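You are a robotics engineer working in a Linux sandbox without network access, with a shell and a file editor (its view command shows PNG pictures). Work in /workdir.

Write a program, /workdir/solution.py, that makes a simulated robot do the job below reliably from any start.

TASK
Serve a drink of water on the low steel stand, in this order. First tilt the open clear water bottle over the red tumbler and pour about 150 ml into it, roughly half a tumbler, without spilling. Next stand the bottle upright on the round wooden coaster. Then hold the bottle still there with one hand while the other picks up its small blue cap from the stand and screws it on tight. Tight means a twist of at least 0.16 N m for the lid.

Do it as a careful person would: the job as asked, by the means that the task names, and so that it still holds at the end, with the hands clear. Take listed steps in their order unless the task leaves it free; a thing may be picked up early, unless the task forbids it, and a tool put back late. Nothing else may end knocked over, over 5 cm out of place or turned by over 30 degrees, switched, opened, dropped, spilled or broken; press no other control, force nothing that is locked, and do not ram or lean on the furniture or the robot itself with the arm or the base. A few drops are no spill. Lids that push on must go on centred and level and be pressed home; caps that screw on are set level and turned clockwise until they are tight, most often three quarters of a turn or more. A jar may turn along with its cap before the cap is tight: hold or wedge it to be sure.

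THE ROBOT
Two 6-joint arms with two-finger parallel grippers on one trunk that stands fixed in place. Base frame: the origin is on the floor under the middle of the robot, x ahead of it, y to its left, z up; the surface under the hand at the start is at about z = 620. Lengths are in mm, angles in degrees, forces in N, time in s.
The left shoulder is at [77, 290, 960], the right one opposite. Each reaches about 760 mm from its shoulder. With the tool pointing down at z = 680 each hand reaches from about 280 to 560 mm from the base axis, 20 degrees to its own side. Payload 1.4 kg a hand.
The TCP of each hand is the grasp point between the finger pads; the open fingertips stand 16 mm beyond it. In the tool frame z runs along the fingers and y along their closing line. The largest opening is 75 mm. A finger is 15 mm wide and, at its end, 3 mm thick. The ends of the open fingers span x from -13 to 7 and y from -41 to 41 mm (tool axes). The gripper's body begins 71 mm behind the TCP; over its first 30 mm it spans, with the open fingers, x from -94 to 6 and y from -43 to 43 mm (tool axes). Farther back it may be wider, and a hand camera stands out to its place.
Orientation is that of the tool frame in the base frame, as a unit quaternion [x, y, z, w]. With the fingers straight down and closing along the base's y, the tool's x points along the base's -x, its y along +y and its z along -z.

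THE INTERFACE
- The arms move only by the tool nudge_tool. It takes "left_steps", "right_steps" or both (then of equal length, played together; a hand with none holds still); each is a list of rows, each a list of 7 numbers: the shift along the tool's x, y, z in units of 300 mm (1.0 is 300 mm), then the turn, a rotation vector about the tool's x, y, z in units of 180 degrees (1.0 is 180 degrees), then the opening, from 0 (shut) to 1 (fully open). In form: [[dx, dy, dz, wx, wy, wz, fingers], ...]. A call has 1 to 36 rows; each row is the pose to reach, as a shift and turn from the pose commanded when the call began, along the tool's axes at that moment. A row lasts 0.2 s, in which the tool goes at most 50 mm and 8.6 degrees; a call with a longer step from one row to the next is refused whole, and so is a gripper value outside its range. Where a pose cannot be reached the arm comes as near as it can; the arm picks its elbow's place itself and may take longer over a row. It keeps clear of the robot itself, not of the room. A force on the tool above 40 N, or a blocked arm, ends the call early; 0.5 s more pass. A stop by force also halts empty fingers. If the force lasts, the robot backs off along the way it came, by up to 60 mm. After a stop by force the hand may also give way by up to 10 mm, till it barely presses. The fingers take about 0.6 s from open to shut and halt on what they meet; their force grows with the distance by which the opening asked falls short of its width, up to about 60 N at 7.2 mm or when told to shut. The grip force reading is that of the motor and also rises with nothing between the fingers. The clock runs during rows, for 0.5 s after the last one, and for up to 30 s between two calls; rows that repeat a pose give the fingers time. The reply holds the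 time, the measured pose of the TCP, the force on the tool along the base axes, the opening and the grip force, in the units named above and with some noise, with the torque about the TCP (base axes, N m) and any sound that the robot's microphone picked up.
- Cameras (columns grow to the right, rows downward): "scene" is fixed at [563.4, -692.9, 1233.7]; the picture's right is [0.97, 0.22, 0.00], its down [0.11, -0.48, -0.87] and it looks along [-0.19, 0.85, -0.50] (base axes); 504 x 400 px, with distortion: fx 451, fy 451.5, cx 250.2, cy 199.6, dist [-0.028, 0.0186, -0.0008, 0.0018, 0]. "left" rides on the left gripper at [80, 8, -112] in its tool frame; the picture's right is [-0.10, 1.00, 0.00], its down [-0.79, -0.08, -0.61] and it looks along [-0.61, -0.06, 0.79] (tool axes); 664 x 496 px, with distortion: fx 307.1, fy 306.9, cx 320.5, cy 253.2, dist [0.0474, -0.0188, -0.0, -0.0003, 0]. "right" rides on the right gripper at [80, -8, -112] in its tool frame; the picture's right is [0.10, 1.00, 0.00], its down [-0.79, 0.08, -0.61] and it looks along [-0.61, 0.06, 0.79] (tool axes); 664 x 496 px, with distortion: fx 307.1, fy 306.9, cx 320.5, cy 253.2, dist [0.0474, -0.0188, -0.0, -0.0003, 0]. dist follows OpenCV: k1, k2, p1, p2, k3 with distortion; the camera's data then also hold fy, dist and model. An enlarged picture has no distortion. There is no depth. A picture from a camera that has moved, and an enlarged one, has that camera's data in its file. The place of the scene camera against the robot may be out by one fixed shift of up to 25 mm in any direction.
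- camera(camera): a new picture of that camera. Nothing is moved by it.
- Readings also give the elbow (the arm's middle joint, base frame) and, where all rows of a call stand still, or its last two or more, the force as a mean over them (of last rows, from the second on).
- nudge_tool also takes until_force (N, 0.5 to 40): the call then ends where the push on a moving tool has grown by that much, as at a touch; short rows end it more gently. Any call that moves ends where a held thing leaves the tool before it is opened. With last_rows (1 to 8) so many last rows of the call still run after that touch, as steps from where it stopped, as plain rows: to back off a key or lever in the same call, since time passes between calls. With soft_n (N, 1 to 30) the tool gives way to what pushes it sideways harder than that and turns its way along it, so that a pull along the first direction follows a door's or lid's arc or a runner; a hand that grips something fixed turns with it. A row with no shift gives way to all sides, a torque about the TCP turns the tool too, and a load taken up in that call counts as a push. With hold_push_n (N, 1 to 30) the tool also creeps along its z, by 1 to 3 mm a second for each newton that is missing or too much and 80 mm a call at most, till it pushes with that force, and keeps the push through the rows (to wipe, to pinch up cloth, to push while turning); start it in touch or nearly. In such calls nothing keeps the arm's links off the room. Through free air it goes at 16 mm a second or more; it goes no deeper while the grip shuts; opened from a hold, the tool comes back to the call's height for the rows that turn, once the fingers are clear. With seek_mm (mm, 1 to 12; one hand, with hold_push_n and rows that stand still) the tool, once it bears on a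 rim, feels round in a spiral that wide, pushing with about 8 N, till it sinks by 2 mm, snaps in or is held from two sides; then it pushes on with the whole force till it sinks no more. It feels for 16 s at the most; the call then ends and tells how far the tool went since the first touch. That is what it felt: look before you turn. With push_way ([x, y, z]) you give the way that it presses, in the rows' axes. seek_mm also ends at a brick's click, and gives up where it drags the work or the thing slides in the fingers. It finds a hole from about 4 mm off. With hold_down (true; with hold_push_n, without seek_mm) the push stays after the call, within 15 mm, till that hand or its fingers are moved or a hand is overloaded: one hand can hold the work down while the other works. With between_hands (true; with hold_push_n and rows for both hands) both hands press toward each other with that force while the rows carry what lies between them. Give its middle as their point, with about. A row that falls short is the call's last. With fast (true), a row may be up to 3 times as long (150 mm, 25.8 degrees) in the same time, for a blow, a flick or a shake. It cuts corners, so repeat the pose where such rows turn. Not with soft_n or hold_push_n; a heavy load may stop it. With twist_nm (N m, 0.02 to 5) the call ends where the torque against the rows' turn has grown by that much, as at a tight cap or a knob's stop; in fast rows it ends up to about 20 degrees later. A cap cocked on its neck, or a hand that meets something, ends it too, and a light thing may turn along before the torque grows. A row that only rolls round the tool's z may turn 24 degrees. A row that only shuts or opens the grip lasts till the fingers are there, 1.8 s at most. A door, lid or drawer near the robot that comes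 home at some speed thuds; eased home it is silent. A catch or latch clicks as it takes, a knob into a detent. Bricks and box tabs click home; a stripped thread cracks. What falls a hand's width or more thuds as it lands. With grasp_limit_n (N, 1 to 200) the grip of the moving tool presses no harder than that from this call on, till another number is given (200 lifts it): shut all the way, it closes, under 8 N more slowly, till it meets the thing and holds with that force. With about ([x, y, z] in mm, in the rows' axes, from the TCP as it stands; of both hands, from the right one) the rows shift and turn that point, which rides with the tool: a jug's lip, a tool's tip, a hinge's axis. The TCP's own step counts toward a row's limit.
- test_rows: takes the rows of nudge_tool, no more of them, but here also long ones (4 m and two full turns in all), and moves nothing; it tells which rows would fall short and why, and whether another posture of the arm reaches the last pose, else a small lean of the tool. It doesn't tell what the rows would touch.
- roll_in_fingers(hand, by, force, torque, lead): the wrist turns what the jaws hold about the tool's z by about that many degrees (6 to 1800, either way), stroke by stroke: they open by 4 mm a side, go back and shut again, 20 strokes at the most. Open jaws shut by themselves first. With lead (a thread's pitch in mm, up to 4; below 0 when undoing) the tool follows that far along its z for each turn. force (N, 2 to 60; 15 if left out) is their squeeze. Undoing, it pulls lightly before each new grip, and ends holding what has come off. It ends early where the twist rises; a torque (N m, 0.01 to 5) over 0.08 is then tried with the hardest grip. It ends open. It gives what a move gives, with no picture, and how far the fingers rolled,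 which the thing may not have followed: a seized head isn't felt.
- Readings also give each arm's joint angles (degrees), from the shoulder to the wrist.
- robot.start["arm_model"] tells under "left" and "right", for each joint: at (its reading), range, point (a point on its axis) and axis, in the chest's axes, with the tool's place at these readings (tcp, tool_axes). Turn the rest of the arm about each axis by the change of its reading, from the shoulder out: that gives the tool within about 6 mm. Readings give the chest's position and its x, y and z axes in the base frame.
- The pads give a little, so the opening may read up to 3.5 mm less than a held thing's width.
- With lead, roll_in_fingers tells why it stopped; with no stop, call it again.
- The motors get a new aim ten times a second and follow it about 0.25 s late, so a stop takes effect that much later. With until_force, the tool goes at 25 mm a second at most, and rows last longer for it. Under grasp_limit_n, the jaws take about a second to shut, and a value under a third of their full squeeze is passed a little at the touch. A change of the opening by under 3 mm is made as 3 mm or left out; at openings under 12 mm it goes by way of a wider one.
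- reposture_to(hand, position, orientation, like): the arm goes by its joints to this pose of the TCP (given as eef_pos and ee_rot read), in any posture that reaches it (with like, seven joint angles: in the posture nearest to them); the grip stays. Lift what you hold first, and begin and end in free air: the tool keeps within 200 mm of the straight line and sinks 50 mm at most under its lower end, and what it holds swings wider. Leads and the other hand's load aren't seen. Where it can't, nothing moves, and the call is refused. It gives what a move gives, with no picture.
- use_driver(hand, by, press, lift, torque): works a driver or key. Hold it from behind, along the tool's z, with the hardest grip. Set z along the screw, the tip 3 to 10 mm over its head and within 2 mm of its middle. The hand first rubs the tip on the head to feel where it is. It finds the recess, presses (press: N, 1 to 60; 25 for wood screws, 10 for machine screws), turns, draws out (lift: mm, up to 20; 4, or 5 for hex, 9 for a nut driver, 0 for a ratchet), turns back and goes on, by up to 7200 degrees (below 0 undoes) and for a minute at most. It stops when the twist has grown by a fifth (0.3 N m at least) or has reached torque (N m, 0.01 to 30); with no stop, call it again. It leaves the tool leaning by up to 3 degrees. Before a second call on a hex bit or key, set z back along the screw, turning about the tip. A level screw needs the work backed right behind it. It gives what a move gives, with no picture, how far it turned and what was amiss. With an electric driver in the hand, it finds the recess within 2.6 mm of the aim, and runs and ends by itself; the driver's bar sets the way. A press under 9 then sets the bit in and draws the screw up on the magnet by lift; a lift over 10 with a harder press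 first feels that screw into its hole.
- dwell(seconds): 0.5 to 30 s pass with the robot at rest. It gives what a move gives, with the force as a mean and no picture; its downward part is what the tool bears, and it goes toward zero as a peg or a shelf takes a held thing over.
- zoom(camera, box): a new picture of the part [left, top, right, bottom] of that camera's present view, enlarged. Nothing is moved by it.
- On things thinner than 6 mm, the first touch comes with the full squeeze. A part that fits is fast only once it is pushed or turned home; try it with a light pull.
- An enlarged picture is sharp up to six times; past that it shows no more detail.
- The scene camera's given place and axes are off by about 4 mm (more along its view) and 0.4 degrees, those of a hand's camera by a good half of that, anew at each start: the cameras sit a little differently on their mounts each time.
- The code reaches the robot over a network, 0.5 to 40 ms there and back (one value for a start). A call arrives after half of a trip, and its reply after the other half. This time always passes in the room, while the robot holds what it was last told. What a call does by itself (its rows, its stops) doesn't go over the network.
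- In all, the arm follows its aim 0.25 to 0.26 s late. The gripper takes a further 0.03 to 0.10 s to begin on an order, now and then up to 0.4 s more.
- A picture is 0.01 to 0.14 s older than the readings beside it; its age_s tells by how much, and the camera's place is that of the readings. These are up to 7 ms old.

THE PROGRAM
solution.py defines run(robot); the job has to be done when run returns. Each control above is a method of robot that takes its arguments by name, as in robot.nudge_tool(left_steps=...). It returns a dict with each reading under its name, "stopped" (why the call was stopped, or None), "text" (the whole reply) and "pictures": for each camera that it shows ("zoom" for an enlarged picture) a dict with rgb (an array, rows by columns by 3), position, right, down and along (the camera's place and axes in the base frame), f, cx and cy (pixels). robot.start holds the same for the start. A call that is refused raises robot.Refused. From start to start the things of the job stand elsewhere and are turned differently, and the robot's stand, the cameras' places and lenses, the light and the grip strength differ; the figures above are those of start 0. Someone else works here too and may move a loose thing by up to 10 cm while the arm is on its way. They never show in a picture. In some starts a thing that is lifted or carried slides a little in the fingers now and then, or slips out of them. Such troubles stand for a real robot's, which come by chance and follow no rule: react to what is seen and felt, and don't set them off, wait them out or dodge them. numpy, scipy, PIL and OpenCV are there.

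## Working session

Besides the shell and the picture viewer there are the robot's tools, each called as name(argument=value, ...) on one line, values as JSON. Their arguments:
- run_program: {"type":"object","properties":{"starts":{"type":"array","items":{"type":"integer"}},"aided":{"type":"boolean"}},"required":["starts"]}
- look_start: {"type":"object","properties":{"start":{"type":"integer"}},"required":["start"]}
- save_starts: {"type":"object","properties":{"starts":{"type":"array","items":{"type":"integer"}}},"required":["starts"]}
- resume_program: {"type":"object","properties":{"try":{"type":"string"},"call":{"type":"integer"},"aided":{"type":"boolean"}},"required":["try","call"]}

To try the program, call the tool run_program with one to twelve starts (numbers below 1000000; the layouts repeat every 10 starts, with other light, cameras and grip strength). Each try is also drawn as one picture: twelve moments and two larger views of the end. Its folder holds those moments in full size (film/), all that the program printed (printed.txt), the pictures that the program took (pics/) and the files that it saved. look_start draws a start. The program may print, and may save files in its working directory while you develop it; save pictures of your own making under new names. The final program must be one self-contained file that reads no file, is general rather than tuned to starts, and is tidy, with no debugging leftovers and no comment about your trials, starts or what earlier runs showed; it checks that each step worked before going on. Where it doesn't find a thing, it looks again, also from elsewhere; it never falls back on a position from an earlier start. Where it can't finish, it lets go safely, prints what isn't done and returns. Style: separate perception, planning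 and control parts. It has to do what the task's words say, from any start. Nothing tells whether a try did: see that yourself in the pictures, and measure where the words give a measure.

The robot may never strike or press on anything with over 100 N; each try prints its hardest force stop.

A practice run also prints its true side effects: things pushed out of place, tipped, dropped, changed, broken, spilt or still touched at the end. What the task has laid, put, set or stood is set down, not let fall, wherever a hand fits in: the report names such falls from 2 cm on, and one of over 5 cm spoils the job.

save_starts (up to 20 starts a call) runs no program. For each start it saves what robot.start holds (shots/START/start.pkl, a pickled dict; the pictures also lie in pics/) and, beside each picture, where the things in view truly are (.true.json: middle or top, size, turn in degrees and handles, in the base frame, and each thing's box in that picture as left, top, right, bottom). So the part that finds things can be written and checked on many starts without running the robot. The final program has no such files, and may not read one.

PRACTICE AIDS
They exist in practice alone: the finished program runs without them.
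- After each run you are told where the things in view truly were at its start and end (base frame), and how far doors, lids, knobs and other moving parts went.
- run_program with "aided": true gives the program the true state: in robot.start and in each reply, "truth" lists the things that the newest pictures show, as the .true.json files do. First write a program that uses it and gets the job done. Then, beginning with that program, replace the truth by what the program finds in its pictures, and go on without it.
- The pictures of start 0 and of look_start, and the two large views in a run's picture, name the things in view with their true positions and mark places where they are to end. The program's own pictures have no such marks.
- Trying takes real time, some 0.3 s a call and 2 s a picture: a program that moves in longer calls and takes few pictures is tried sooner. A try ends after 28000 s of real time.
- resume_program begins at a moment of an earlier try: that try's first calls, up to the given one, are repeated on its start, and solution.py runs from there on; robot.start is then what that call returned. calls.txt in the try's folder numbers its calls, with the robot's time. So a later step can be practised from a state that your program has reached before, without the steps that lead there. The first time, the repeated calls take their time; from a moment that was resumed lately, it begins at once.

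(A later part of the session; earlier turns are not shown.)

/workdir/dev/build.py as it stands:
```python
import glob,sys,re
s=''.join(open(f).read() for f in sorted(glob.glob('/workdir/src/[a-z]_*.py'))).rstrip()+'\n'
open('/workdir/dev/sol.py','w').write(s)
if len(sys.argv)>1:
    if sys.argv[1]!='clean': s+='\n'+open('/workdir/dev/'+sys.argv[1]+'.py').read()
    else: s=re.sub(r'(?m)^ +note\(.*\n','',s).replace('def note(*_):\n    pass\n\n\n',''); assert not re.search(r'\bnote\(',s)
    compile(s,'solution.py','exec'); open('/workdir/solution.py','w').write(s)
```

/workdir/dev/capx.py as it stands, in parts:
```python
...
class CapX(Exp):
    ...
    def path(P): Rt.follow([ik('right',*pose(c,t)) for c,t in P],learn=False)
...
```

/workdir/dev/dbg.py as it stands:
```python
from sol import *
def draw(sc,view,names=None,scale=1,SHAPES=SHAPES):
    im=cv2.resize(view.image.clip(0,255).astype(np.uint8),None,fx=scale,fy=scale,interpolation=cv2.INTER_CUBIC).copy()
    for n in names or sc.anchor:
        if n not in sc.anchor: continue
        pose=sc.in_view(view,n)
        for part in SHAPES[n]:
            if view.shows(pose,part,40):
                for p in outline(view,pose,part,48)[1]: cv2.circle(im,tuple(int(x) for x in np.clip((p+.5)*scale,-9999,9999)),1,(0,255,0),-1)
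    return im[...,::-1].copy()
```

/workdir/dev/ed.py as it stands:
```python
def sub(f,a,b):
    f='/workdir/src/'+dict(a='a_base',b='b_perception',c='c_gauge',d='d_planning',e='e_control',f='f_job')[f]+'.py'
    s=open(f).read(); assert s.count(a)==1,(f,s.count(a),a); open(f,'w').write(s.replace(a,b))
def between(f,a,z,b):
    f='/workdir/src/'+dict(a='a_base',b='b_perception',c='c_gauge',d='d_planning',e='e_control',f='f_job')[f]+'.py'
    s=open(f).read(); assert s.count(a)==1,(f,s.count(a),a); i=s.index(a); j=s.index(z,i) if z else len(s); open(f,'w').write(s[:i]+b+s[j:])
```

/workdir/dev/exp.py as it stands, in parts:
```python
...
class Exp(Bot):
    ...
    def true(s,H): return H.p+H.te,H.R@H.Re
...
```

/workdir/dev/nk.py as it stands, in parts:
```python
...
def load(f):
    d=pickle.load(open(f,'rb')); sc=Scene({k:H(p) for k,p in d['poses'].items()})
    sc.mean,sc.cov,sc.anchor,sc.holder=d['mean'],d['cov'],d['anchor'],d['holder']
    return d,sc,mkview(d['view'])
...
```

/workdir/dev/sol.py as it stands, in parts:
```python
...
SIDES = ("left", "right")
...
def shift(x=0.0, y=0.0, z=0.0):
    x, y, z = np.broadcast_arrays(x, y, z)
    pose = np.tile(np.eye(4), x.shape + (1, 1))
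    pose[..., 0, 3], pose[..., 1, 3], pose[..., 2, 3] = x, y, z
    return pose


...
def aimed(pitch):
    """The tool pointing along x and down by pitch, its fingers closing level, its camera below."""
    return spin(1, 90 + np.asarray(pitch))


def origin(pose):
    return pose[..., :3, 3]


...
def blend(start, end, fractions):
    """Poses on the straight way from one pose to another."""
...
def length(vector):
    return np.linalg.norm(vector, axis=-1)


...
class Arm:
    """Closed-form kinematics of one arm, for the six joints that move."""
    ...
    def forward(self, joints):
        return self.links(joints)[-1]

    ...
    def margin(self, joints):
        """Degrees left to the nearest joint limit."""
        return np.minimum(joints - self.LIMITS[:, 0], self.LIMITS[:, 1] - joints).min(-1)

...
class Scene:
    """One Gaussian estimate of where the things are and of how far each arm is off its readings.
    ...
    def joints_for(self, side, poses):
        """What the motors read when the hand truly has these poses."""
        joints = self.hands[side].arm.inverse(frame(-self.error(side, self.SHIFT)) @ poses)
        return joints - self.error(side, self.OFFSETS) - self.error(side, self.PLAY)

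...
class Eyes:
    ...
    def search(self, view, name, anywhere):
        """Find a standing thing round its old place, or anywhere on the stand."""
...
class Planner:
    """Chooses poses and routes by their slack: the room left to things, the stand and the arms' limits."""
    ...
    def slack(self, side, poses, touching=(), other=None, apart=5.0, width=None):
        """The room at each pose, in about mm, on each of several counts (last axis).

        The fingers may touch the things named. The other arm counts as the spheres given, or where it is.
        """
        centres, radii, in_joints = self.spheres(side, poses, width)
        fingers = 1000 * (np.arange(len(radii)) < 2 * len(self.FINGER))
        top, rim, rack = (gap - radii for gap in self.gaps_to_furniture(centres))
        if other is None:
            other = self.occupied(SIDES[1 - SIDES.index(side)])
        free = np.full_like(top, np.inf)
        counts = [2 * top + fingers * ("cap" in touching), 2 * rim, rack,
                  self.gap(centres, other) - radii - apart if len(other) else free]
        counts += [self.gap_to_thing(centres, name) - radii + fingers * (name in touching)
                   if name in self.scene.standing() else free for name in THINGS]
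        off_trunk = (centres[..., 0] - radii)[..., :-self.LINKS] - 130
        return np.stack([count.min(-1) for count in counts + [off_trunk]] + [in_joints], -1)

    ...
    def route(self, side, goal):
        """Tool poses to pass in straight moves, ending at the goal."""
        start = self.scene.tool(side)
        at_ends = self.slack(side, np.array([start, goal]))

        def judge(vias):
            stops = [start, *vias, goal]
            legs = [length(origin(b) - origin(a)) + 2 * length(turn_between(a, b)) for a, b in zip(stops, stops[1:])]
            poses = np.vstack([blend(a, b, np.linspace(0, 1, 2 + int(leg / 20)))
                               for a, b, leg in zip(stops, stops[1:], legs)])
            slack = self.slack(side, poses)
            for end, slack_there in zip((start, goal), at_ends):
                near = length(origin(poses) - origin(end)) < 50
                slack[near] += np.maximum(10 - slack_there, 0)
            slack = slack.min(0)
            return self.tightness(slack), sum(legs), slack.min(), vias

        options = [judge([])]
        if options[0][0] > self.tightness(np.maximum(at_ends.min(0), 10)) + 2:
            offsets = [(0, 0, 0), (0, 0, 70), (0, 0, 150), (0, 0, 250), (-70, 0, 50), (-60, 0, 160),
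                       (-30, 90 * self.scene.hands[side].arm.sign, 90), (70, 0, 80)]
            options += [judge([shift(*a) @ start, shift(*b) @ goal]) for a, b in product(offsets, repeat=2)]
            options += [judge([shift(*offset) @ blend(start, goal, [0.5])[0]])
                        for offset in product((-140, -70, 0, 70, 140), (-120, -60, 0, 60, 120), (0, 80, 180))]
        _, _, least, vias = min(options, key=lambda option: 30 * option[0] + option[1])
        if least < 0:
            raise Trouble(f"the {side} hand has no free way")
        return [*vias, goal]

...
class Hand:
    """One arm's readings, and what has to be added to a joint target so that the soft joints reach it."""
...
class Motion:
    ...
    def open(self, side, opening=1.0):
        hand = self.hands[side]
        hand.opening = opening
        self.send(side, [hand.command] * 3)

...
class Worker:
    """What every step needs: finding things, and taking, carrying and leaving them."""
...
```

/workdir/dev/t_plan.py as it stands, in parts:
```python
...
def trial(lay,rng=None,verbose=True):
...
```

```bash
cd /workdir/dev; cat > t_start.py <<'E'
from nk import *
G='top rim rack arm coa tum bot cap trunk jt'.split()
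LAY={0:[(440,-56),(622,100),(407,92),(500,-220)],1:[(453,-114),(604,41),(665,140),(564,-120)],2:[(502,140),(671,116),(607,301),(550,-85)],3:[(422,-67),(701,43),(516,154),(609,-120)],4:[(531,-70),(610,56),(623,301),(594,-170)],5:[(490,110),(747,146),(489,311),(560,-60)],6:[(557,-75),(656,59),(681,161),(600,-190)],7:[(606,47),(731,185),(554,206),(550,-82)],8:[(383,-23),(430,133),(393,237),(443,-170)],9:[(442,-10),(650,216),(564,117),(550,-105)]}
def setup(s):
    st=pickle.load(open('/workdir/shots/%d/start.pkl'%s,'rb')); hands={k:Hand(k,st) for k in SIDES}; sc=Scene(hands); return st,hands,sc,Planner(sc)
def place(h,sc,side,pose): h[side].joints=sc.joints_for(side,pose); h[side].pose=pose
def show(sl): return ','.join('%s%.0f'%(g,x) for g,x in zip(G,sl) if x<25)
if __name__=='__main__':
    for s in sorted(int(x.split('/')[-1]) for x in glob.glob('/workdir/shots/*')):
        st,h,sc,pl=setup(s); out=[]
        if h['left'].pose[1,3]<400: continue
        for side,pose in Worker.LOOKOUTS[:2]:
            try: out.append(len(pl.route(side,pose)))
            except Trouble: out.append('FAIL')
            if side=='right': place(h,sc,side,pose)
        print(s,out,origin(h['left'].pose),h['left'].joints,show(pl.slack('left',h['left'].pose[None])[0]))
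        if 'FAIL' in out:
            for p in blend(h['left'].pose,pose,np.linspace(0,1,12)): print('   ',origin(p),sc.joints_for('left',p),show(pl.slack('left',p[None])[0]))
E
python3 t_start.py
```

```text
14 [1, 2] [278.9 568.5 948.1] [-45.7  23.1  83.9  72.9  89.8 -45.6] rack-2
16 [1, 3] [ 247.6  474.9 1006.2] [-36.9   3.6  94.9  80.9  90.3 -36.8] trunk16,jt13
3012 [1, 'FAIL'] [205.5 511.2 999.3] [-48.3   2.5  97.6  79.8  89.8 -48.2] trunk-26,jt16
    [205.5 511.2 999.3] [-48.3   2.5  97.6  79.8  89.8 -48.2] trunk-26,jt16
    [221.3 485.7 995.7] [-43.3  -0.6 101.2  77.9  87.6 -45.4] trunk-15,jt20
    [237.2 460.1 992.2] [-38.   -3.2 104.3  75.8  85.7 -42.3] trunk-4
    [253.1 434.5 988.6] [-32.3  -5.4 106.9  73.3  84.1 -38.7] trunk8
    [268.9 409.  985. ] [-26.5  -7.1 109.1  70.4  82.8 -34.9] rack17,trunk20
    [284.8 383.4 981.4] [-20.6  -8.3 110.9  67.2  81.9 -31. ] rack4
    [300.7 357.8 977.9] [-14.7  -8.9 112.4  63.5  81.4 -27.1] rack-8
    [316.5 332.3 974.3] [ -8.9  -8.9 113.4  59.6  81.3 -23.4] rack-18
    [332.4 306.7 970.7] [ -3.4  -8.3 114.1  55.4  81.5 -20. ] rack-0
    [348.3 281.1 967.1] [  1.7  -7.1 114.4  51.   81.9 -17.1] rack13
    [364.1 255.6 963.6] [  6.4  -5.4 114.4  46.6  82.6 -14.7] 
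    [380. 230. 960.] [ 10.6  -3.2 113.9  42.1  83.3 -12.7] 
3102 [1, 3] [248.8 589.2 948.7] [-51.1  22.2  85.1  72.7  90.3 -50.9] trunk18
3125 [1, 3] [235.4 599.4 947.5] [-53.7  21.9  85.8  72.   90.3 -53.4] trunk4
3162 [1, 'FAIL'] [205.3 511.2 995.3] [-48.    2.3  98.7  78.8  90.1 -48.5] trunk-26,jt18
    [205.3 511.2 995.3] [-48.    2.3  98.7  78.8  90.1 -48.5] trunk-26,jt18
    [221.2 485.6 992.1] [-43.1  -0.7 102.1  77.   88.  -45.7] trunk-15,jt22
    [237.1 460.1 988.9] [-37.8  -3.3 105.1  75.   86.  -42.5] trunk-3
    [253.  434.5 985.7] [-32.1  -5.5 107.6  72.6  84.4 -38.9] trunk8
    [268.8 408.9 982.5] [-26.3  -7.1 109.7  69.9  83.1 -35.1] rack17,trunk20
    [284.7 383.4 979.3] [-20.4  -8.3 111.4  66.7  82.1 -31.2] rack4
    [300.6 357.8 976.1] [-14.5  -8.8 112.8  63.2  81.6 -27.2] rack-9
    [316.5 332.2 972.8] [ -8.8  -8.8 113.7  59.3  81.4 -23.5] rack-18
    [332.4 306.7 969.6] [ -3.4  -8.2 114.3  55.2  81.6 -20.1] rack0
    [348.2 281.1 966.4] [  1.7  -7.1 114.6  50.9  82.  -17.2] rack13
    [364.1 255.6 963.2] [  6.4  -5.4 114.4  46.5  82.6 -14.7] 
    [380. 230. 960.] [ 10.6  -3.2 113.9  42.1  83.3 -12.7] 
3174 [1, 3] [225.2 498.3 986.8] [-43.4   3.4  99.5  77.   90.2 -43.4] trunk-6,jt23
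52862 [1, 'FAIL'] [205.6 513.3 987.3] [-48.2   2.3 100.6  76.4  90.3 -48. ] trunk-26,jt24
    [205.6 513.3 987.3] [-48.2   2.3 100.6  76.4  90.3 -48. ] trunk-26,jt24
    [221.5 487.6 984.8] [-43.3  -0.8 103.9  74.9  88.2 -45.3] trunk-15
    [237.3 461.8 982.3] [-37.9  -3.4 106.7  73.1  86.3 -42.1] trunk-4
    [253.2 436.1 979.8] [-32.3  -5.6 109.   71.   84.6 -38.6] trunk8
    [269.  410.3 977.4] [-26.5  -7.2 110.9  68.4  83.3 -34.8] rack17,trunk20
    [284.9 384.5 974.9] [-20.5  -8.4 112.5  65.5  82.4 -30.9] rack4
    [300.7 358.8 972.4] [-14.6  -8.9 113.7  62.2  81.8 -27. ] rack-8
    [316.6 333.  969.9] [ -8.9  -8.9 114.5  58.5  81.6 -23.4] rack-18
    [332.4 307.3 967.4] [ -3.4  -8.3 114.9  54.6  81.7 -20. ] rack-0
    [348.3 281.5 965. ] [  1.7  -7.1 114.9  50.5  82.1 -17.1] rack13
    [364.1 255.8 962.5] [  6.4  -5.4 114.6  46.3  82.7 -14.7] 
    [380. 230. 960.] [ 10.6  -3.2 113.9  42.1  83.3 -12.7] 
```

```bash
cd /workdir/dev; cat > /tmp/e.py <<'E'
from ed import *
sub('d','''        off_trunk = (centres[..., 0] - radii)[..., :-self.LINKS] - 130
''','''        off_trunk = (np.maximum(centres[..., 0] - 130, np.abs(centres[..., 1]) - 420) - radii)[..., :-self.LINKS]
''')
E
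PYTHONPATH=. python3 /tmp/e.py; python3 build.py; python3 t_start.py
cat > t_start2.py <<'E'
from t_start import *
rng=np.random.default_rng(int(sys.argv[1])); fails=0;n=0
for i in range(int(sys.argv[2])):
    st,h,sc,pl=setup(0)
    if i%2: L=shift(rng.uniform(170,300),rng.uniform(440,640),rng.uniform(940,1030))
    else: L=shift(rng.uniform(270,400),rng.uniform(110,360),rng.uniform(940,1030))
    R=shift(rng.uniform(245,370),rng.uniform(-180,0),rng.uniform(940,1030)) if i%5 else shift(rng.uniform(170,300),-rng.uniform(440,640),rng.uniform(940,1030))
    if L[1,3]-R[1,3]<200: continue
    place(h,sc,'left',L@aimed(90)); place(h,sc,'right',R@aimed(90))
    if min(h[k].arm.margin(h[k].joints) for k in SIDES)<2: continue
    n+=1
    for side,pose in Worker.LOOKOUTS[:2]:
        try: pl.route(side,pose); place(h,sc,side,pose)
        except Trouble: fails+=1; print(side,origin(h[side].pose),show(pl.slack(side,h[side].pose[None])[0]))
print(fails,'of',n)
E
timeout 550 python3 t_start2.py 0 150
```

```text
14 [1, 2] [278.9 568.5 948.1] [-45.7  23.1  83.9  72.9  89.8 -45.6] rack-2
16 [1, 3] [ 247.6  474.9 1006.2] [-36.9   3.6  94.9  80.9  90.3 -36.8] jt13
3012 [1, 2] [205.5 511.2 999.3] [-48.3   2.5  97.6  79.8  89.8 -48.2] jt16
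3102 [1, 3] [248.8 589.2 948.7] [-51.1  22.2  85.1  72.7  90.3 -50.9] 
3125 [1, 3] [235.4 599.4 947.5] [-53.7  21.9  85.8  72.   90.3 -53.4] 
3162 [1, 2] [205.3 511.2 995.3] [-48.    2.3  98.7  78.8  90.1 -48.5] jt18
3174 [1, 3] [225.2 498.3 986.8] [-43.4   3.4  99.5  77.   90.2 -43.4] jt23
52862 [1, 2] [205.6 513.3 987.3] [-48.2   2.3 100.6  76.4  90.3 -48. ] jt24
left [213.7 470.1 980.5] 
left [294.7 513.9 989.7] rack-18,jt14
left [171.3 513.  947.1] 
left [297.2 558.  968.8] rack-20,jt19
left [193.  517.6 945.7] 
left [ 179.6  454.1 1018.2] trunk15,jt3
left [292.7 479.9 986.1] rack-16,jt19
left [ 187.8  502.5 1004.4] jt13
left [ 195.8  567.3 1011. ] jt6
left [ 178.8  594.7 1013.9] jt2
left [188.6 442.7 979.1] trunk4,jt25
left [189.8 479.9 978.9] 
left [ 181.   556.4 1006.2] jt10
left [185.  573.8 940.6] 
left [ 188.7  589.8 1000.2] jt10
left [189.9 485.1 980.8] 
left [292.3 510.4 978.8] rack-15,jt21
left [288.  590.5 984.6] rack-11,jt5
18 of 88
```

```bash
cd /workdir/dev; cat > /tmp/e.py <<'E'
from ed import *
sub('d','''        _, _, least, vias = min(options''','''        if max(option[2] for option in options) < 0:
            draw = np.random.default_rng(0)
            options += [judge(shift(*draw.normal(0, 60, (3, 2))) @ blend(start, goal, np.sort(draw.random(2))))
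                        for _ in range(600)]
        _, _, least, vias = min(options''')
E
PYTHONPATH=. python3 /tmp/e.py; python3 build.py; time timeout 550 python3 t_start2.py 0 150
```

```text
0 of 88
real	0m40.050s
user	0m40.094s
sys	0m0.136s
```

```bash
cd /workdir/dev; (timeout 500 python3 t_start2.py 1 400 &  timeout 500 python3 t_start2.py 2 400; wait); cd ..; python3 - <<'E'
import glob,re,collections,pickle,numpy as np
m=collections.defaultdict(list)
for f in glob.glob('runs/03[789]*/log.txt')+glob.glob('runs/04*/log.txt'):
    s=int(f.split('start')[1].split('/')[0])
    for l in open(f):
        k=re.search(r'plan (.*?) \[[^\]]*\] ?(.*)',l)
        if k:
            for g,x in re.findall(r'([a-z]+)(-?\d+)',k[2]): m[k[1],g].append((int(x),s))
for k,v in sorted(m.items()):
    if min(v)[0]<9: print(k,sorted(v)[:5])
import sys; sys.path.insert(0,'dev')
from sol import *
R=[]
for f in glob.glob('shots/*/start.pkl'):
    st=pickle.load(open(f,'rb'))
    for k in SIDES:
        j=np.array(st[k+'_joint angles'])[[0,1,3,4,5,6]]; R.append(length(origin(Arm(k).forward(j))-st[k+'_eef_pos']))
print('fk residual',max(R),len(R))
E
```

```text
0 of 243
0 of 232
('pick up the cap', 'jt') [(4, 26), (6, 36), (9, 26), (11, 36), (12, 36)]
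('pick up the cap', 'top') [(2, 26), (2, 36), (2, 36)]
('set the bottle down', 'tum') [(6, 28)]
fk residual 0.9558620502463353 80
```

```bash
cd /workdir/dev; cat t_plan.py; grep -h "plan" ../runs/038_start36/log.txt ../runs/037_start26/log.txt ../runs/037_start28/log.txt | cut -c1-100; python3 - <<'E'
import json,glob
for s in range(20):
    for f in glob.glob('/workdir/shots/%d/pics/*.true.json'%s):
        d=json.load(open(f)); d=d if isinstance(d,list) else d.get('things',d)
        for t in d:
            if isinstance(t,dict) and t.get('name')=='lid': print(s%10,t['centre'][:2],end='; ')
E
```

```text
import sys,time; sys.path.insert(0,'/workdir/dev')
from sol import *
np.set_printoptions(precision=0,suppress=True,linewidth=200)
LAY=[[(407,92),(622,100),(440,-56),(500,-220)],[(665,140),(604,41),(453,-114),(564,-120)],[(607,301),(671,116),(502,140),(550,-85)],[(516,154),(701,43),(422,-67),(609,-120)],[(623,301),(610,56),(531,-70),(594,-170)],[(489,311),(747,146),(490,110),(600,-4)],[(681,161),(656,59),(557,-75),(690,-195)],[(554,206),(731,185),(606,47),(550,-82)],[(393,237),(430,133),(383,-23),(443,-170)],[(564,117),(650,216),(442,-10),(550,-105)]]
G='top rim rack arm coa tum bot cap trunk jt'.split()
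class H:
    def __init__(s,side,pose): s.arm=Arm(side); s.width=75; s.set(pose)
    def set(s,pose): s.pose=pose; s.joints=s.arm.inverse(pose)
def trial(lay,rng=None,verbose=True):
    LO=shift(380,230,960)@spin(2,-25)@aimed(62); RO=shift(380,-200,960)@spin(2,35)@aimed(65)
    hands={'left':H('left',LO),'right':H('right',RO)}
    sc=Scene(hands); pl=Planner(sc); log=[]
    if rng:
        sc.mean=rng.multivariate_normal(sc.mean,sc.cov)
    for n,p in zip(('bottle','tumbler','coaster','cap'),lay): sc.put(n,shift(*p,TABLE))
    pl.remember_places(); ch=pl.choose
    def choose(slack,dislike,what):
        if slack.min(-1).max()<0:
            f=slack.reshape(-1,slack.shape[-1]); b=f.min(-1).argmax(); log.append('[best %s]'%(','.join('%s%.0f'%(g,x) for g,x in zip(G,f[b]) if x<8)))
        b=ch(slack,dislike,what); log.append('| %s %s'%(what.split()[0][:5],','.join('%s%.0f'%(g,x) for g,x in zip(G,slack[b]) if x<15))); return b
    pl.choose=choose
    def put(side,T): hands[side].joints=sc.joints_for(side,T); hands[side].pose=hands[side].arm.forward(hands[side].joints)
    def go(side,T):
        st=[sc.tool(side)]+pl.route(side,T); m=min(pl.slack(side,blend(a,b,np.linspace(0,1,20))).min() for a,b in zip(st,st[1:]))
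        if m<10: log.append('<%d:%.0f>'%(len(st)-2,m))
        put(side,T)
    az=lambda T:'%.0f/%.0f'%(bearing(T[:3,2]),lean(T)-90)
    def pick(stn):
        hands['right'].width=52
        st=shift(*sc.foot('cap'))@pl.cap_stages(stn); log.append('@'+az(st[-1])); go('right',st[0]); put('right',shift(z=-12)@st[-1]); hands['right'].width=31; sc.attach('cap','right'); put('right',shift(z=35)@st[-1])
        return cap_grip(lean(st[-1])-90)
    try:
        st=shift(*sc.foot('bottle'))@pl.bottle_stages(); log.append('@'+az(st[-1])); go('left',st[0]); put('left',st[-1]); hands['left'].width=60; sc.attach('bottle','left'); put('left',shift(z=60)@st[-1])
        f,sw=pl.pour(); log.append('@%.0f/%.0f/%.0f'%f.args); v=pl.viewpoint('tumbler',(60,30,170),(18,13,24),sw); go('right',v); go('left',sw[0])
        t=time.time(); stn=pl.stance(); log.append('@%.0f/%.0f %.1fs'%(stn.azimuth,lean(stn.grip)-90,time.time()-t)); grip=None
        if not pl.cap_is_free(stn): log.append('EARLY'); grip=pick(stn); stn=pl.stance()
        C,a=stn.place,stn.azimuth
        P=shift(*C)@spin(2,a)@shift(z=np.array([55,20,5]))@invert(sc.local('bottle')); v=pl.viewpoint('coaster',(10,80),(28,20,38),P); go('right',v); go('left',P[0]); put('left',shift(z=-5)@P[-1])
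        sc.stand('bottle',COASTER_TOP,3); put('left',shift(*C)@spin(2,a)@stn.grip)
        if grip is None: grip=pick(stn)
        a,e=pl.stroke(grip); log.append('@%.0f%s'%(a,' SHORT'*int(a-e<40))); go('right',shift(*C)@spin(2,a)@shift(z=238)@invert(sc.local('cap')))
    except Trouble as e: log.append('FAIL '+str(e))
    return ' '.join(log)
if __name__=='__main__':
    if len(sys.argv)==1:
        for i,l in enumerate(LAY):
            t=time.time(); print(i,trial(l),'%.0fs'%(time.time()-t))
    else:
        rng=np.random.default_rng(int(sys.argv[1])); n=0; w=float(sys.argv[3])
        lo=np.array([(390,90),(430,40),(380,-115),(440,-220)],float); hi=np.array([(690,310),(750,220),(610,140),(690,0)],float)
        A=np.array(LAY,float); m=A.mean(0); g=A.mean(1,keepdims=True)-m.mean(0); r=(A-m-g).std(0)*1.2
        while n<int(sys.argv[2]):
            l=rng.uniform(lo-w,hi+w) if w>=0 else m+rng.uniform(-1.73,1.73,2)*(55,50)+rng.uniform(-1.73,1.73,(4,2))*r
            l[:,0]=np.maximum(l[:,0],378)
            if min(length(l[j]-l[m_]) for m_ in range(4) for j in range(m_))<105 or length(l[1]-l[2])<125: continue
            out=trial(l,rng); n+=1
            if 'FAIL' in out or 'EARLY' in out or 'SHORT' in out: print(np.rint(l).astype(int).tolist(),out[out.index('[best'):] if '[best' in out else out[-110:])
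        print(n,'trials')
    8 plan grasp the bottle [16 0] tum20
   24 plan pour [446] tum17
   24 plan watch the tumbler [111] 
   96 plan set the bottle down [8 0] 
   96 plan watch the coaster [121] 
  121 plan pick up the cap [21 4] jt6
  133 plan pick up the cap [21 5] top2,jt12
  138 plan pick up the cap [21 5] top2,jt11
  154 plan screw the cap on [31 0] arm19
    8 plan grasp the bottle [16] 
   24 plan pour [446] tum17
   24 plan watch the tumbler [111] 
  104 plan set the bottle down [12 0] 
  104 plan watch the coaster [76] 
  130 plan pick up the cap [21 4] jt4
  139 plan pick up the cap [21 5] top2,jt9
  153 plan screw the cap on [31] arm16
    8 plan grasp the bottle [26] rim15,tum15
   29 plan pour [546] tum17
   29 plan watch the tumbler [120] 
  117 plan set the bottle down [9 0] tum6
  117 plan watch the coaster [133] 
  140 plan pick up the cap [28 0] 
  154 plan screw the cap on [37] 
0 [500.0, -220.0]; 0 [500.0, -220.0]; 0 [500.0, -220.0]; 1 [564.0, -120.0]; 1 [564.0, -120.0]; 1 [564.0, -120.0]; 2 [550.0, -85.0]; 2 [550.0, -85.0]; 2 [550.0, -85.0]; 3 [609.0, -120.0]; 3 [609.0, -120.0]; 3 [609.0, -120.0]; 4 [594.0, -170.0]; 4 [594.0, -170.0]; 4 [594.0, -170.0]; 8 [443.0, -170.0]; 8 [443.0, -170.0]; 8 [443.0, -170.0]; 0 [500.0, -220.0]; 0 [500.0, -220.0]; 0 [500.0, -220.0]; 1 [564.0, -120.0]; 1 [564.0, -120.0]; 1 [564.0, -120.0]; 2 [550.0, -85.0]; 2 [550.0, -85.0]; 2 [550.0, -85.0]; 3 [609.0, -120.0]; 3 [609.0, -120.0]; 3 [609.0, -120.0]; 8 [443.0, -170.0]; 8 [443.0, -170.0]; 8 [443.0, -170.0]; 9 [550.0, -105.0]; 9 [550.0, -105.0]; 9 [550.0, -105.0]; 
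```

```bash
cd /workdir/dev; cat > t_plan2.py <<'E'
from t_plan import *
rng=np.random.default_rng(int(sys.argv[1])); n=0
for k in range(int(sys.argv[2])):
    for i,l in enumerate(LAY):
        out=trial(np.array(l,float)+rng.normal(0,4,(4,2))+rng.normal(0,4,2),rng); n+=1
        if 'FAIL' in out or 'EARLY' in out or 'SHORT' in out: print(i,out[out.index('[best'):] if '[best' in out else out[-130:],flush=True)
    print(n,'trials',flush=True)
E
export OMP_NUM_THREADS=1 OPENBLAS_NUM_THREADS=1; (timeout 560 python3 t_plan2.py 1 30 > /tmp/p1.txt & timeout 560 python3 t_plan2.py 2 30 > /tmp/p2.txt; wait); for f in /tmp/p1.txt /tmp/p2.txt; do grep -v trials $f | cut -c1-200; grep trials $f | tail -1; done
```

```text
190 trials
7 | grasp  @0/20 | pour  @60/-60/42 | watch arm8 | set  @-75/12 1.4s | watch  | pick  @30/41 | screw jt15 @45 SHORT
190 trials
```

save_starts(starts=[4000,4001,4002,4003,4004,4005,4006,4007,4008,4009,4010,4011,4012,4013,4014,4015,4016,4017,4018,4019])

```text
shots/4000: start.pkl, pics/000_scene.true.json, pics/000_right.true.json, pics/000_left.true.json
shots/4001: start.pkl, pics/000_scene.true.json, pics/000_right.true.json, pics/000_left.true.json
shots/4002: start.pkl, pics/000_scene.true.json, pics/000_right.true.json, pics/000_left.true.json
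shots/4003: start.pkl, pics/000_scene.true.json, pics/000_right.true.json, pics/000_left.true.json
shots/4004: start.pkl, pics/000_scene.true.json, pics/000_right.true.json, pics/000_left.true.json
shots/4005: start.pkl, pics/000_scene.true.json, pics/000_right.true.json, pics/000_left.true.json
shots/4006: start.pkl, pics/000_scene.true.json, pics/000_right.true.json, pics/000_left.true.json
shots/4007: start.pkl, pics/000_scene.true.json, pics/000_right.true.json, pics/000_left.true.json
shots/4008: start.pkl, pics/000_scene.true.json, pics/000_right.true.json, pics/000_left.true.json
shots/4009: start.pkl, pics/000_scene.true.json, pics/000_right.true.json, pics/000_left.true.json
shots/4010: start.pkl, pics/000_scene.true.json, pics/000_right.true.json, pics/000_left.true.json
shots/4011: start.pkl, pics/000_scene.true.json, pics/000_right.true.json, pics/000_left.true.json
shots/4012: start.pkl, pics/000_scene.true.json, pics/000_right.true.json, pics/000_left.true.json
shots/4013: start.pkl, pics/000_scene.true.json, pics/000_right.true.json, pics/000_left.true.json
shots/4014: start.pkl, pics/000_scene.true.json, pics/000_right.true.json, pics/000_left.true.json
shots/4015: start.pkl, pics/000_scene.true.json, pics/000_right.true.json, pics/000_left.true.json
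shots/4016: start.pkl, pics/000_scene.true.json, pics/000_right.true.json, pics/000_left.true.json
shots/4017: start.pkl, pics/000_scene.true.json, pics/000_right.true.json, pics/000_left.true.json
shots/4018: start.pkl, pics/000_scene.true.json, pics/000_right.true.json, pics/000_left.true.json
shots/4019: start.pkl, pics/000_scene.true.json, pics/000_right.true.json, pics/000_left.true.json
```

save_starts(starts=[4020,4021,4022,4023,4024,4025,4026,4027,4028,4029,4030,4031,4032,4033,4034,4035,4036,4037,4038,4039])

```text
shots/4020: start.pkl, pics/000_scene.true.json, pics/000_right.true.json, pics/000_left.true.json
shots/4021: start.pkl, pics/000_scene.true.json, pics/000_right.true.json, pics/000_left.true.json
shots/4022: start.pkl, pics/000_scene.true.json, pics/000_right.true.json, pics/000_left.true.json
shots/4023: start.pkl, pics/000_scene.true.json, pics/000_right.true.json, pics/000_left.true.json
shots/4024: start.pkl, pics/000_scene.true.json, pics/000_right.true.json, pics/000_left.true.json
shots/4025: start.pkl, pics/000_scene.true.json, pics/000_right.true.json, pics/000_left.true.json
shots/4026: start.pkl, pics/000_scene.true.json, pics/000_right.true.json, pics/000_left.true.json
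shots/4027: start.pkl, pics/000_scene.true.json, pics/000_right.true.json, pics/000_left.true.json
shots/4028: start.pkl, pics/000_scene.true.json, pics/000_right.true.json, pics/000_left.true.json
shots/4029: start.pkl, pics/000_scene.true.json, pics/000_right.true.json, pics/000_left.true.json
shots/4030: start.pkl, pics/000_scene.true.json, pics/000_right.true.json, pics/000_left.true.json
shots/4031: start.pkl, pics/000_scene.true.json, pics/000_right.true.json, pics/000_left.true.json
shots/4032: start.pkl, pics/000_scene.true.json, pics/000_right.true.json, pics/000_left.true.json
shots/4033: start.pkl, pics/000_scene.true.json, pics/000_right.true.json, pics/000_left.true.json
shots/4034: start.pkl, pics/000_scene.true.json, pics/000_right.true.json, pics/000_left.true.json
shots/4035: start.pkl, pics/000_scene.true.json, pics/000_right.true.json, pics/000_left.true.json
shots/4036: start.pkl, pics/000_scene.true.json, pics/000_right.true.json, pics/000_left.true.json
shots/4037: start.pkl, pics/000_scene.true.json, pics/000_right.true.json, pics/000_left.true.json
shots/4038: start.pkl, pics/000_scene.true.json, pics/000_right.true.json, pics/000_left.true.json
shots/4039: start.pkl, pics/000_scene.true.json, pics/000_right.true.json, pics/000_left.true.json
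```

save_starts(starts=[4040,4041,4042,4043,4044,4045,4046,4047,4048,4049,4050,4051,4052,4053,4054,4055,4056,4057,4058,4059])

```text
shots/4040: start.pkl, pics/000_scene.true.json, pics/000_right.true.json, pics/000_left.true.json
shots/4041: start.pkl, pics/000_scene.true.json, pics/000_right.true.json, pics/000_left.true.json
shots/4042: start.pkl, pics/000_scene.true.json, pics/000_right.true.json, pics/000_left.true.json
shots/4043: start.pkl, pics/000_scene.true.json, pics/000_right.true.json, pics/000_left.true.json
shots/4044: start.pkl, pics/000_scene.true.json, pics/000_right.true.json, pics/000_left.true.json
shots/4045: start.pkl, pics/000_scene.true.json, pics/000_right.true.json, pics/000_left.true.json
shots/4046: start.pkl, pics/000_scene.true.json, pics/000_right.true.json, pics/000_left.true.json
shots/4047: start.pkl, pics/000_scene.true.json, pics/000_right.true.json, pics/000_left.true.json
shots/4048: start.pkl, pics/000_scene.true.json, pics/000_right.true.json, pics/000_left.true.json
shots/4049: start.pkl, pics/000_scene.true.json, pics/000_right.true.json, pics/000_left.true.json
shots/4050: start.pkl, pics/000_scene.true.json, pics/000_right.true.json, pics/000_left.true.json
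shots/4051: start.pkl, pics/000_scene.true.json, pics/000_right.true.json, pics/000_left.true.json
shots/4052: start.pkl, pics/000_scene.true.json, pics/000_right.true.json, pics/000_left.true.json
shots/4053: start.pkl, pics/000_scene.true.json, pics/000_right.true.json, pics/000_left.true.json
shots/4054: start.pkl, pics/000_scene.true.json, pics/000_right.true.json, pics/000_left.true.json
shots/4055: start.pkl, pics/000_scene.true.json, pics/000_right.true.json, pics/000_left.true.json
shots/4056: start.pkl, pics/000_scene.true.json, pics/000_right.true.json, pics/000_left.true.json
shots/4057: start.pkl, pics/000_scene.true.json, pics/000_right.true.json, pics/000_left.true.json
shots/4058: start.pkl, pics/000_scene.true.json, pics/000_right.true.json, pics/000_left.true.json
shots/4059: start.pkl, pics/000_scene.true.json, pics/000_right.true.json, pics/000_left.true.json
```

```bash
cd /workdir/dev; cat t_find.py; cat ../shots/3001/pics/000_right.true.json | head -c 900
```

```text
import sys,time,pickle,glob; sys.path.insert(0,'/workdir/dev')
from sol import *
import sol
np.set_printoptions(precision=1,suppress=True,linewidth=200)
NM={'water bottle':'bottle','tumbler':'tumbler','coaster':'coaster','lid':'cap'}
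class H: pass
class Rb:
    def camera(s,camera): return {'pictures':{camera:s.pic}}
    def zoom(s,camera,box): return {'pictures':{'zoom':s.pic}}
for s in range(20):
    d=pickle.load(open(f'/workdir/shots/{s}/start.pkl','rb'))
    for h in SIDES:
        q=np.array(d[h+'_joint angles'])[[0,1,3,4,5,6]]; T=Arm(h).forward(q); assert length(origin(T)-d[h+'_eef_pos'])<1.5; assert np.abs(Arm(h).inverse(T)-q).max()<1e-6
for f in sorted(glob.glob('/workdir/runs/009_start*/data.pkl')):
    T,log=pickle.load(open(f,'rb')); T={NM[k]:v for k,v in T.items()}; print(f[-20:])
    for e in [log[i] for i in (0,-3,-2)]:
        hands={h:H() for h in SIDES}
        for h in SIDES: hands[h].joints=e['q']; hands[h].pose=Arm(h).forward(e['q'])
        sc=Scene(hands); r=Rb(); r.pic=e['pics'][0]; ey=Eyes(r,sc); t=time.time(); scores={}
        o=ey.slide
        def sl(view,name,place):
            x=o(view,name,place)
            if not ey.behind_bottle(view,name,x[1]): scores.setdefault(name,[]).append((x[0],origin(x[1])))
            return x
        ey.slide=sl; sh={}; rf=ey.refine; ey.refine=lambda v,n: sh.setdefault(n,rf(v,n)); seen=ey.look(e['hand']); out=''
        for n in THINGS:
            S=scores.get(n,[]); 
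            if n not in T: out+=f' {n[:3]} ?{max([a for a,p in S],default=0):.2f}'; continue
            good=max([a for a,p in S if length(p[:2]-T[n][:2])<70],default=0); bad=max([a for a,p in S if length(p[:2]-T[n][:2])>=70],default=0)
            out+=f' | {n[:3]} {max(good,bad):.2f} {sh.get(n,0):.2f}'+(('%4.0f%4.0f'%tuple(sc.foot(n)[:2]-T[n][:2])) if n in seen else '   -    ')
        print(' ',e['hand'][0],out,sc.mean[sc.slot[e['hand']]][3:],'%.1fs'%(time.time()-t))
{"time_s": 0.0, "things": [{"name": "water bottle", "centre": [665.0, 140.0, 726.0], "size": [64.0, 64.0, 213.0], "yaw": 143.0, "tilt": 0, "foot_top_z": [620.0, 833.0]}, {"name": "tumbler", "centre": [604.0, 41.0, 678.0], "size": [70.0, 72.0, 115.0], "yaw": -93.0, "tilt": 0, "foot_top_z": [620.0, 735.0], "box": [378, 260, 392, 330]}, {"name": "coaster", "centre": [453.0, -114.0, 622.0], "size": [96.0, 96.0, 5.0], "yaw": 15.0, "tilt": 0, "foot_top_z": [620.0, 625.0], "box": [284, 163, 346, 221]}, {"name": "lid", "centre": [564.0, -120.0, 626.0], "size": [32.0, 32.0, 13.0], "yaw": 0.0, "tilt": 0, "foot_top_z": [620.0, 633.0], "box": [299, 242, 317, 260]}]}
```

```bash
cd /workdir; ls; ls dev; wc -l src/*.py solution.py
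```

```text
dev
final_v1.py
final_v2.py
pics
runs
shots
solution.py
src
src_v1
src_v2
src_v3
src_v4
src_v5
start0
__pycache__
ak.py
build.py
cal1.py
cal2.pkl
cal2.py
cal3.py
capx.py
chk.py
chk2.py
ctl.py
dbg.py
ed.py
exp.py
g2.py
g3.py
gg.py
gv.py
gv2.py
hook.py
hook2.py
hook3.py
hook4.py
hook5.py
id2.py
id_fit.py
ident.py
kin.py
level.py
lib.py
lk.py
mont.py
nk.py
pourexp.py
pourexp_body.py
rp.py
rp2.py
rp3.py
sc_an.py
sc_an2.py
search0.py
selfcol.py
sheet.py
sol.py
state.pkl
state2.pkl
summ.py
t1.py
t_cut.py
t_find.py
t_neck.py
t_neck2.py
t_plan.py
t_plan2.py
t_slide.py
t_slide2.py
t_slide3.py
t_start.py
t_start2.py
top.py
util.py
v_neck.py
vis.py
   203 src/a_base.py
   526 src/b_perception.py
    91 src/c_gauge.py
   289 src/d_planning.py
   154 src/e_control.py
   503 src/f_job.py
  1748 solution.py
  3514 total
```

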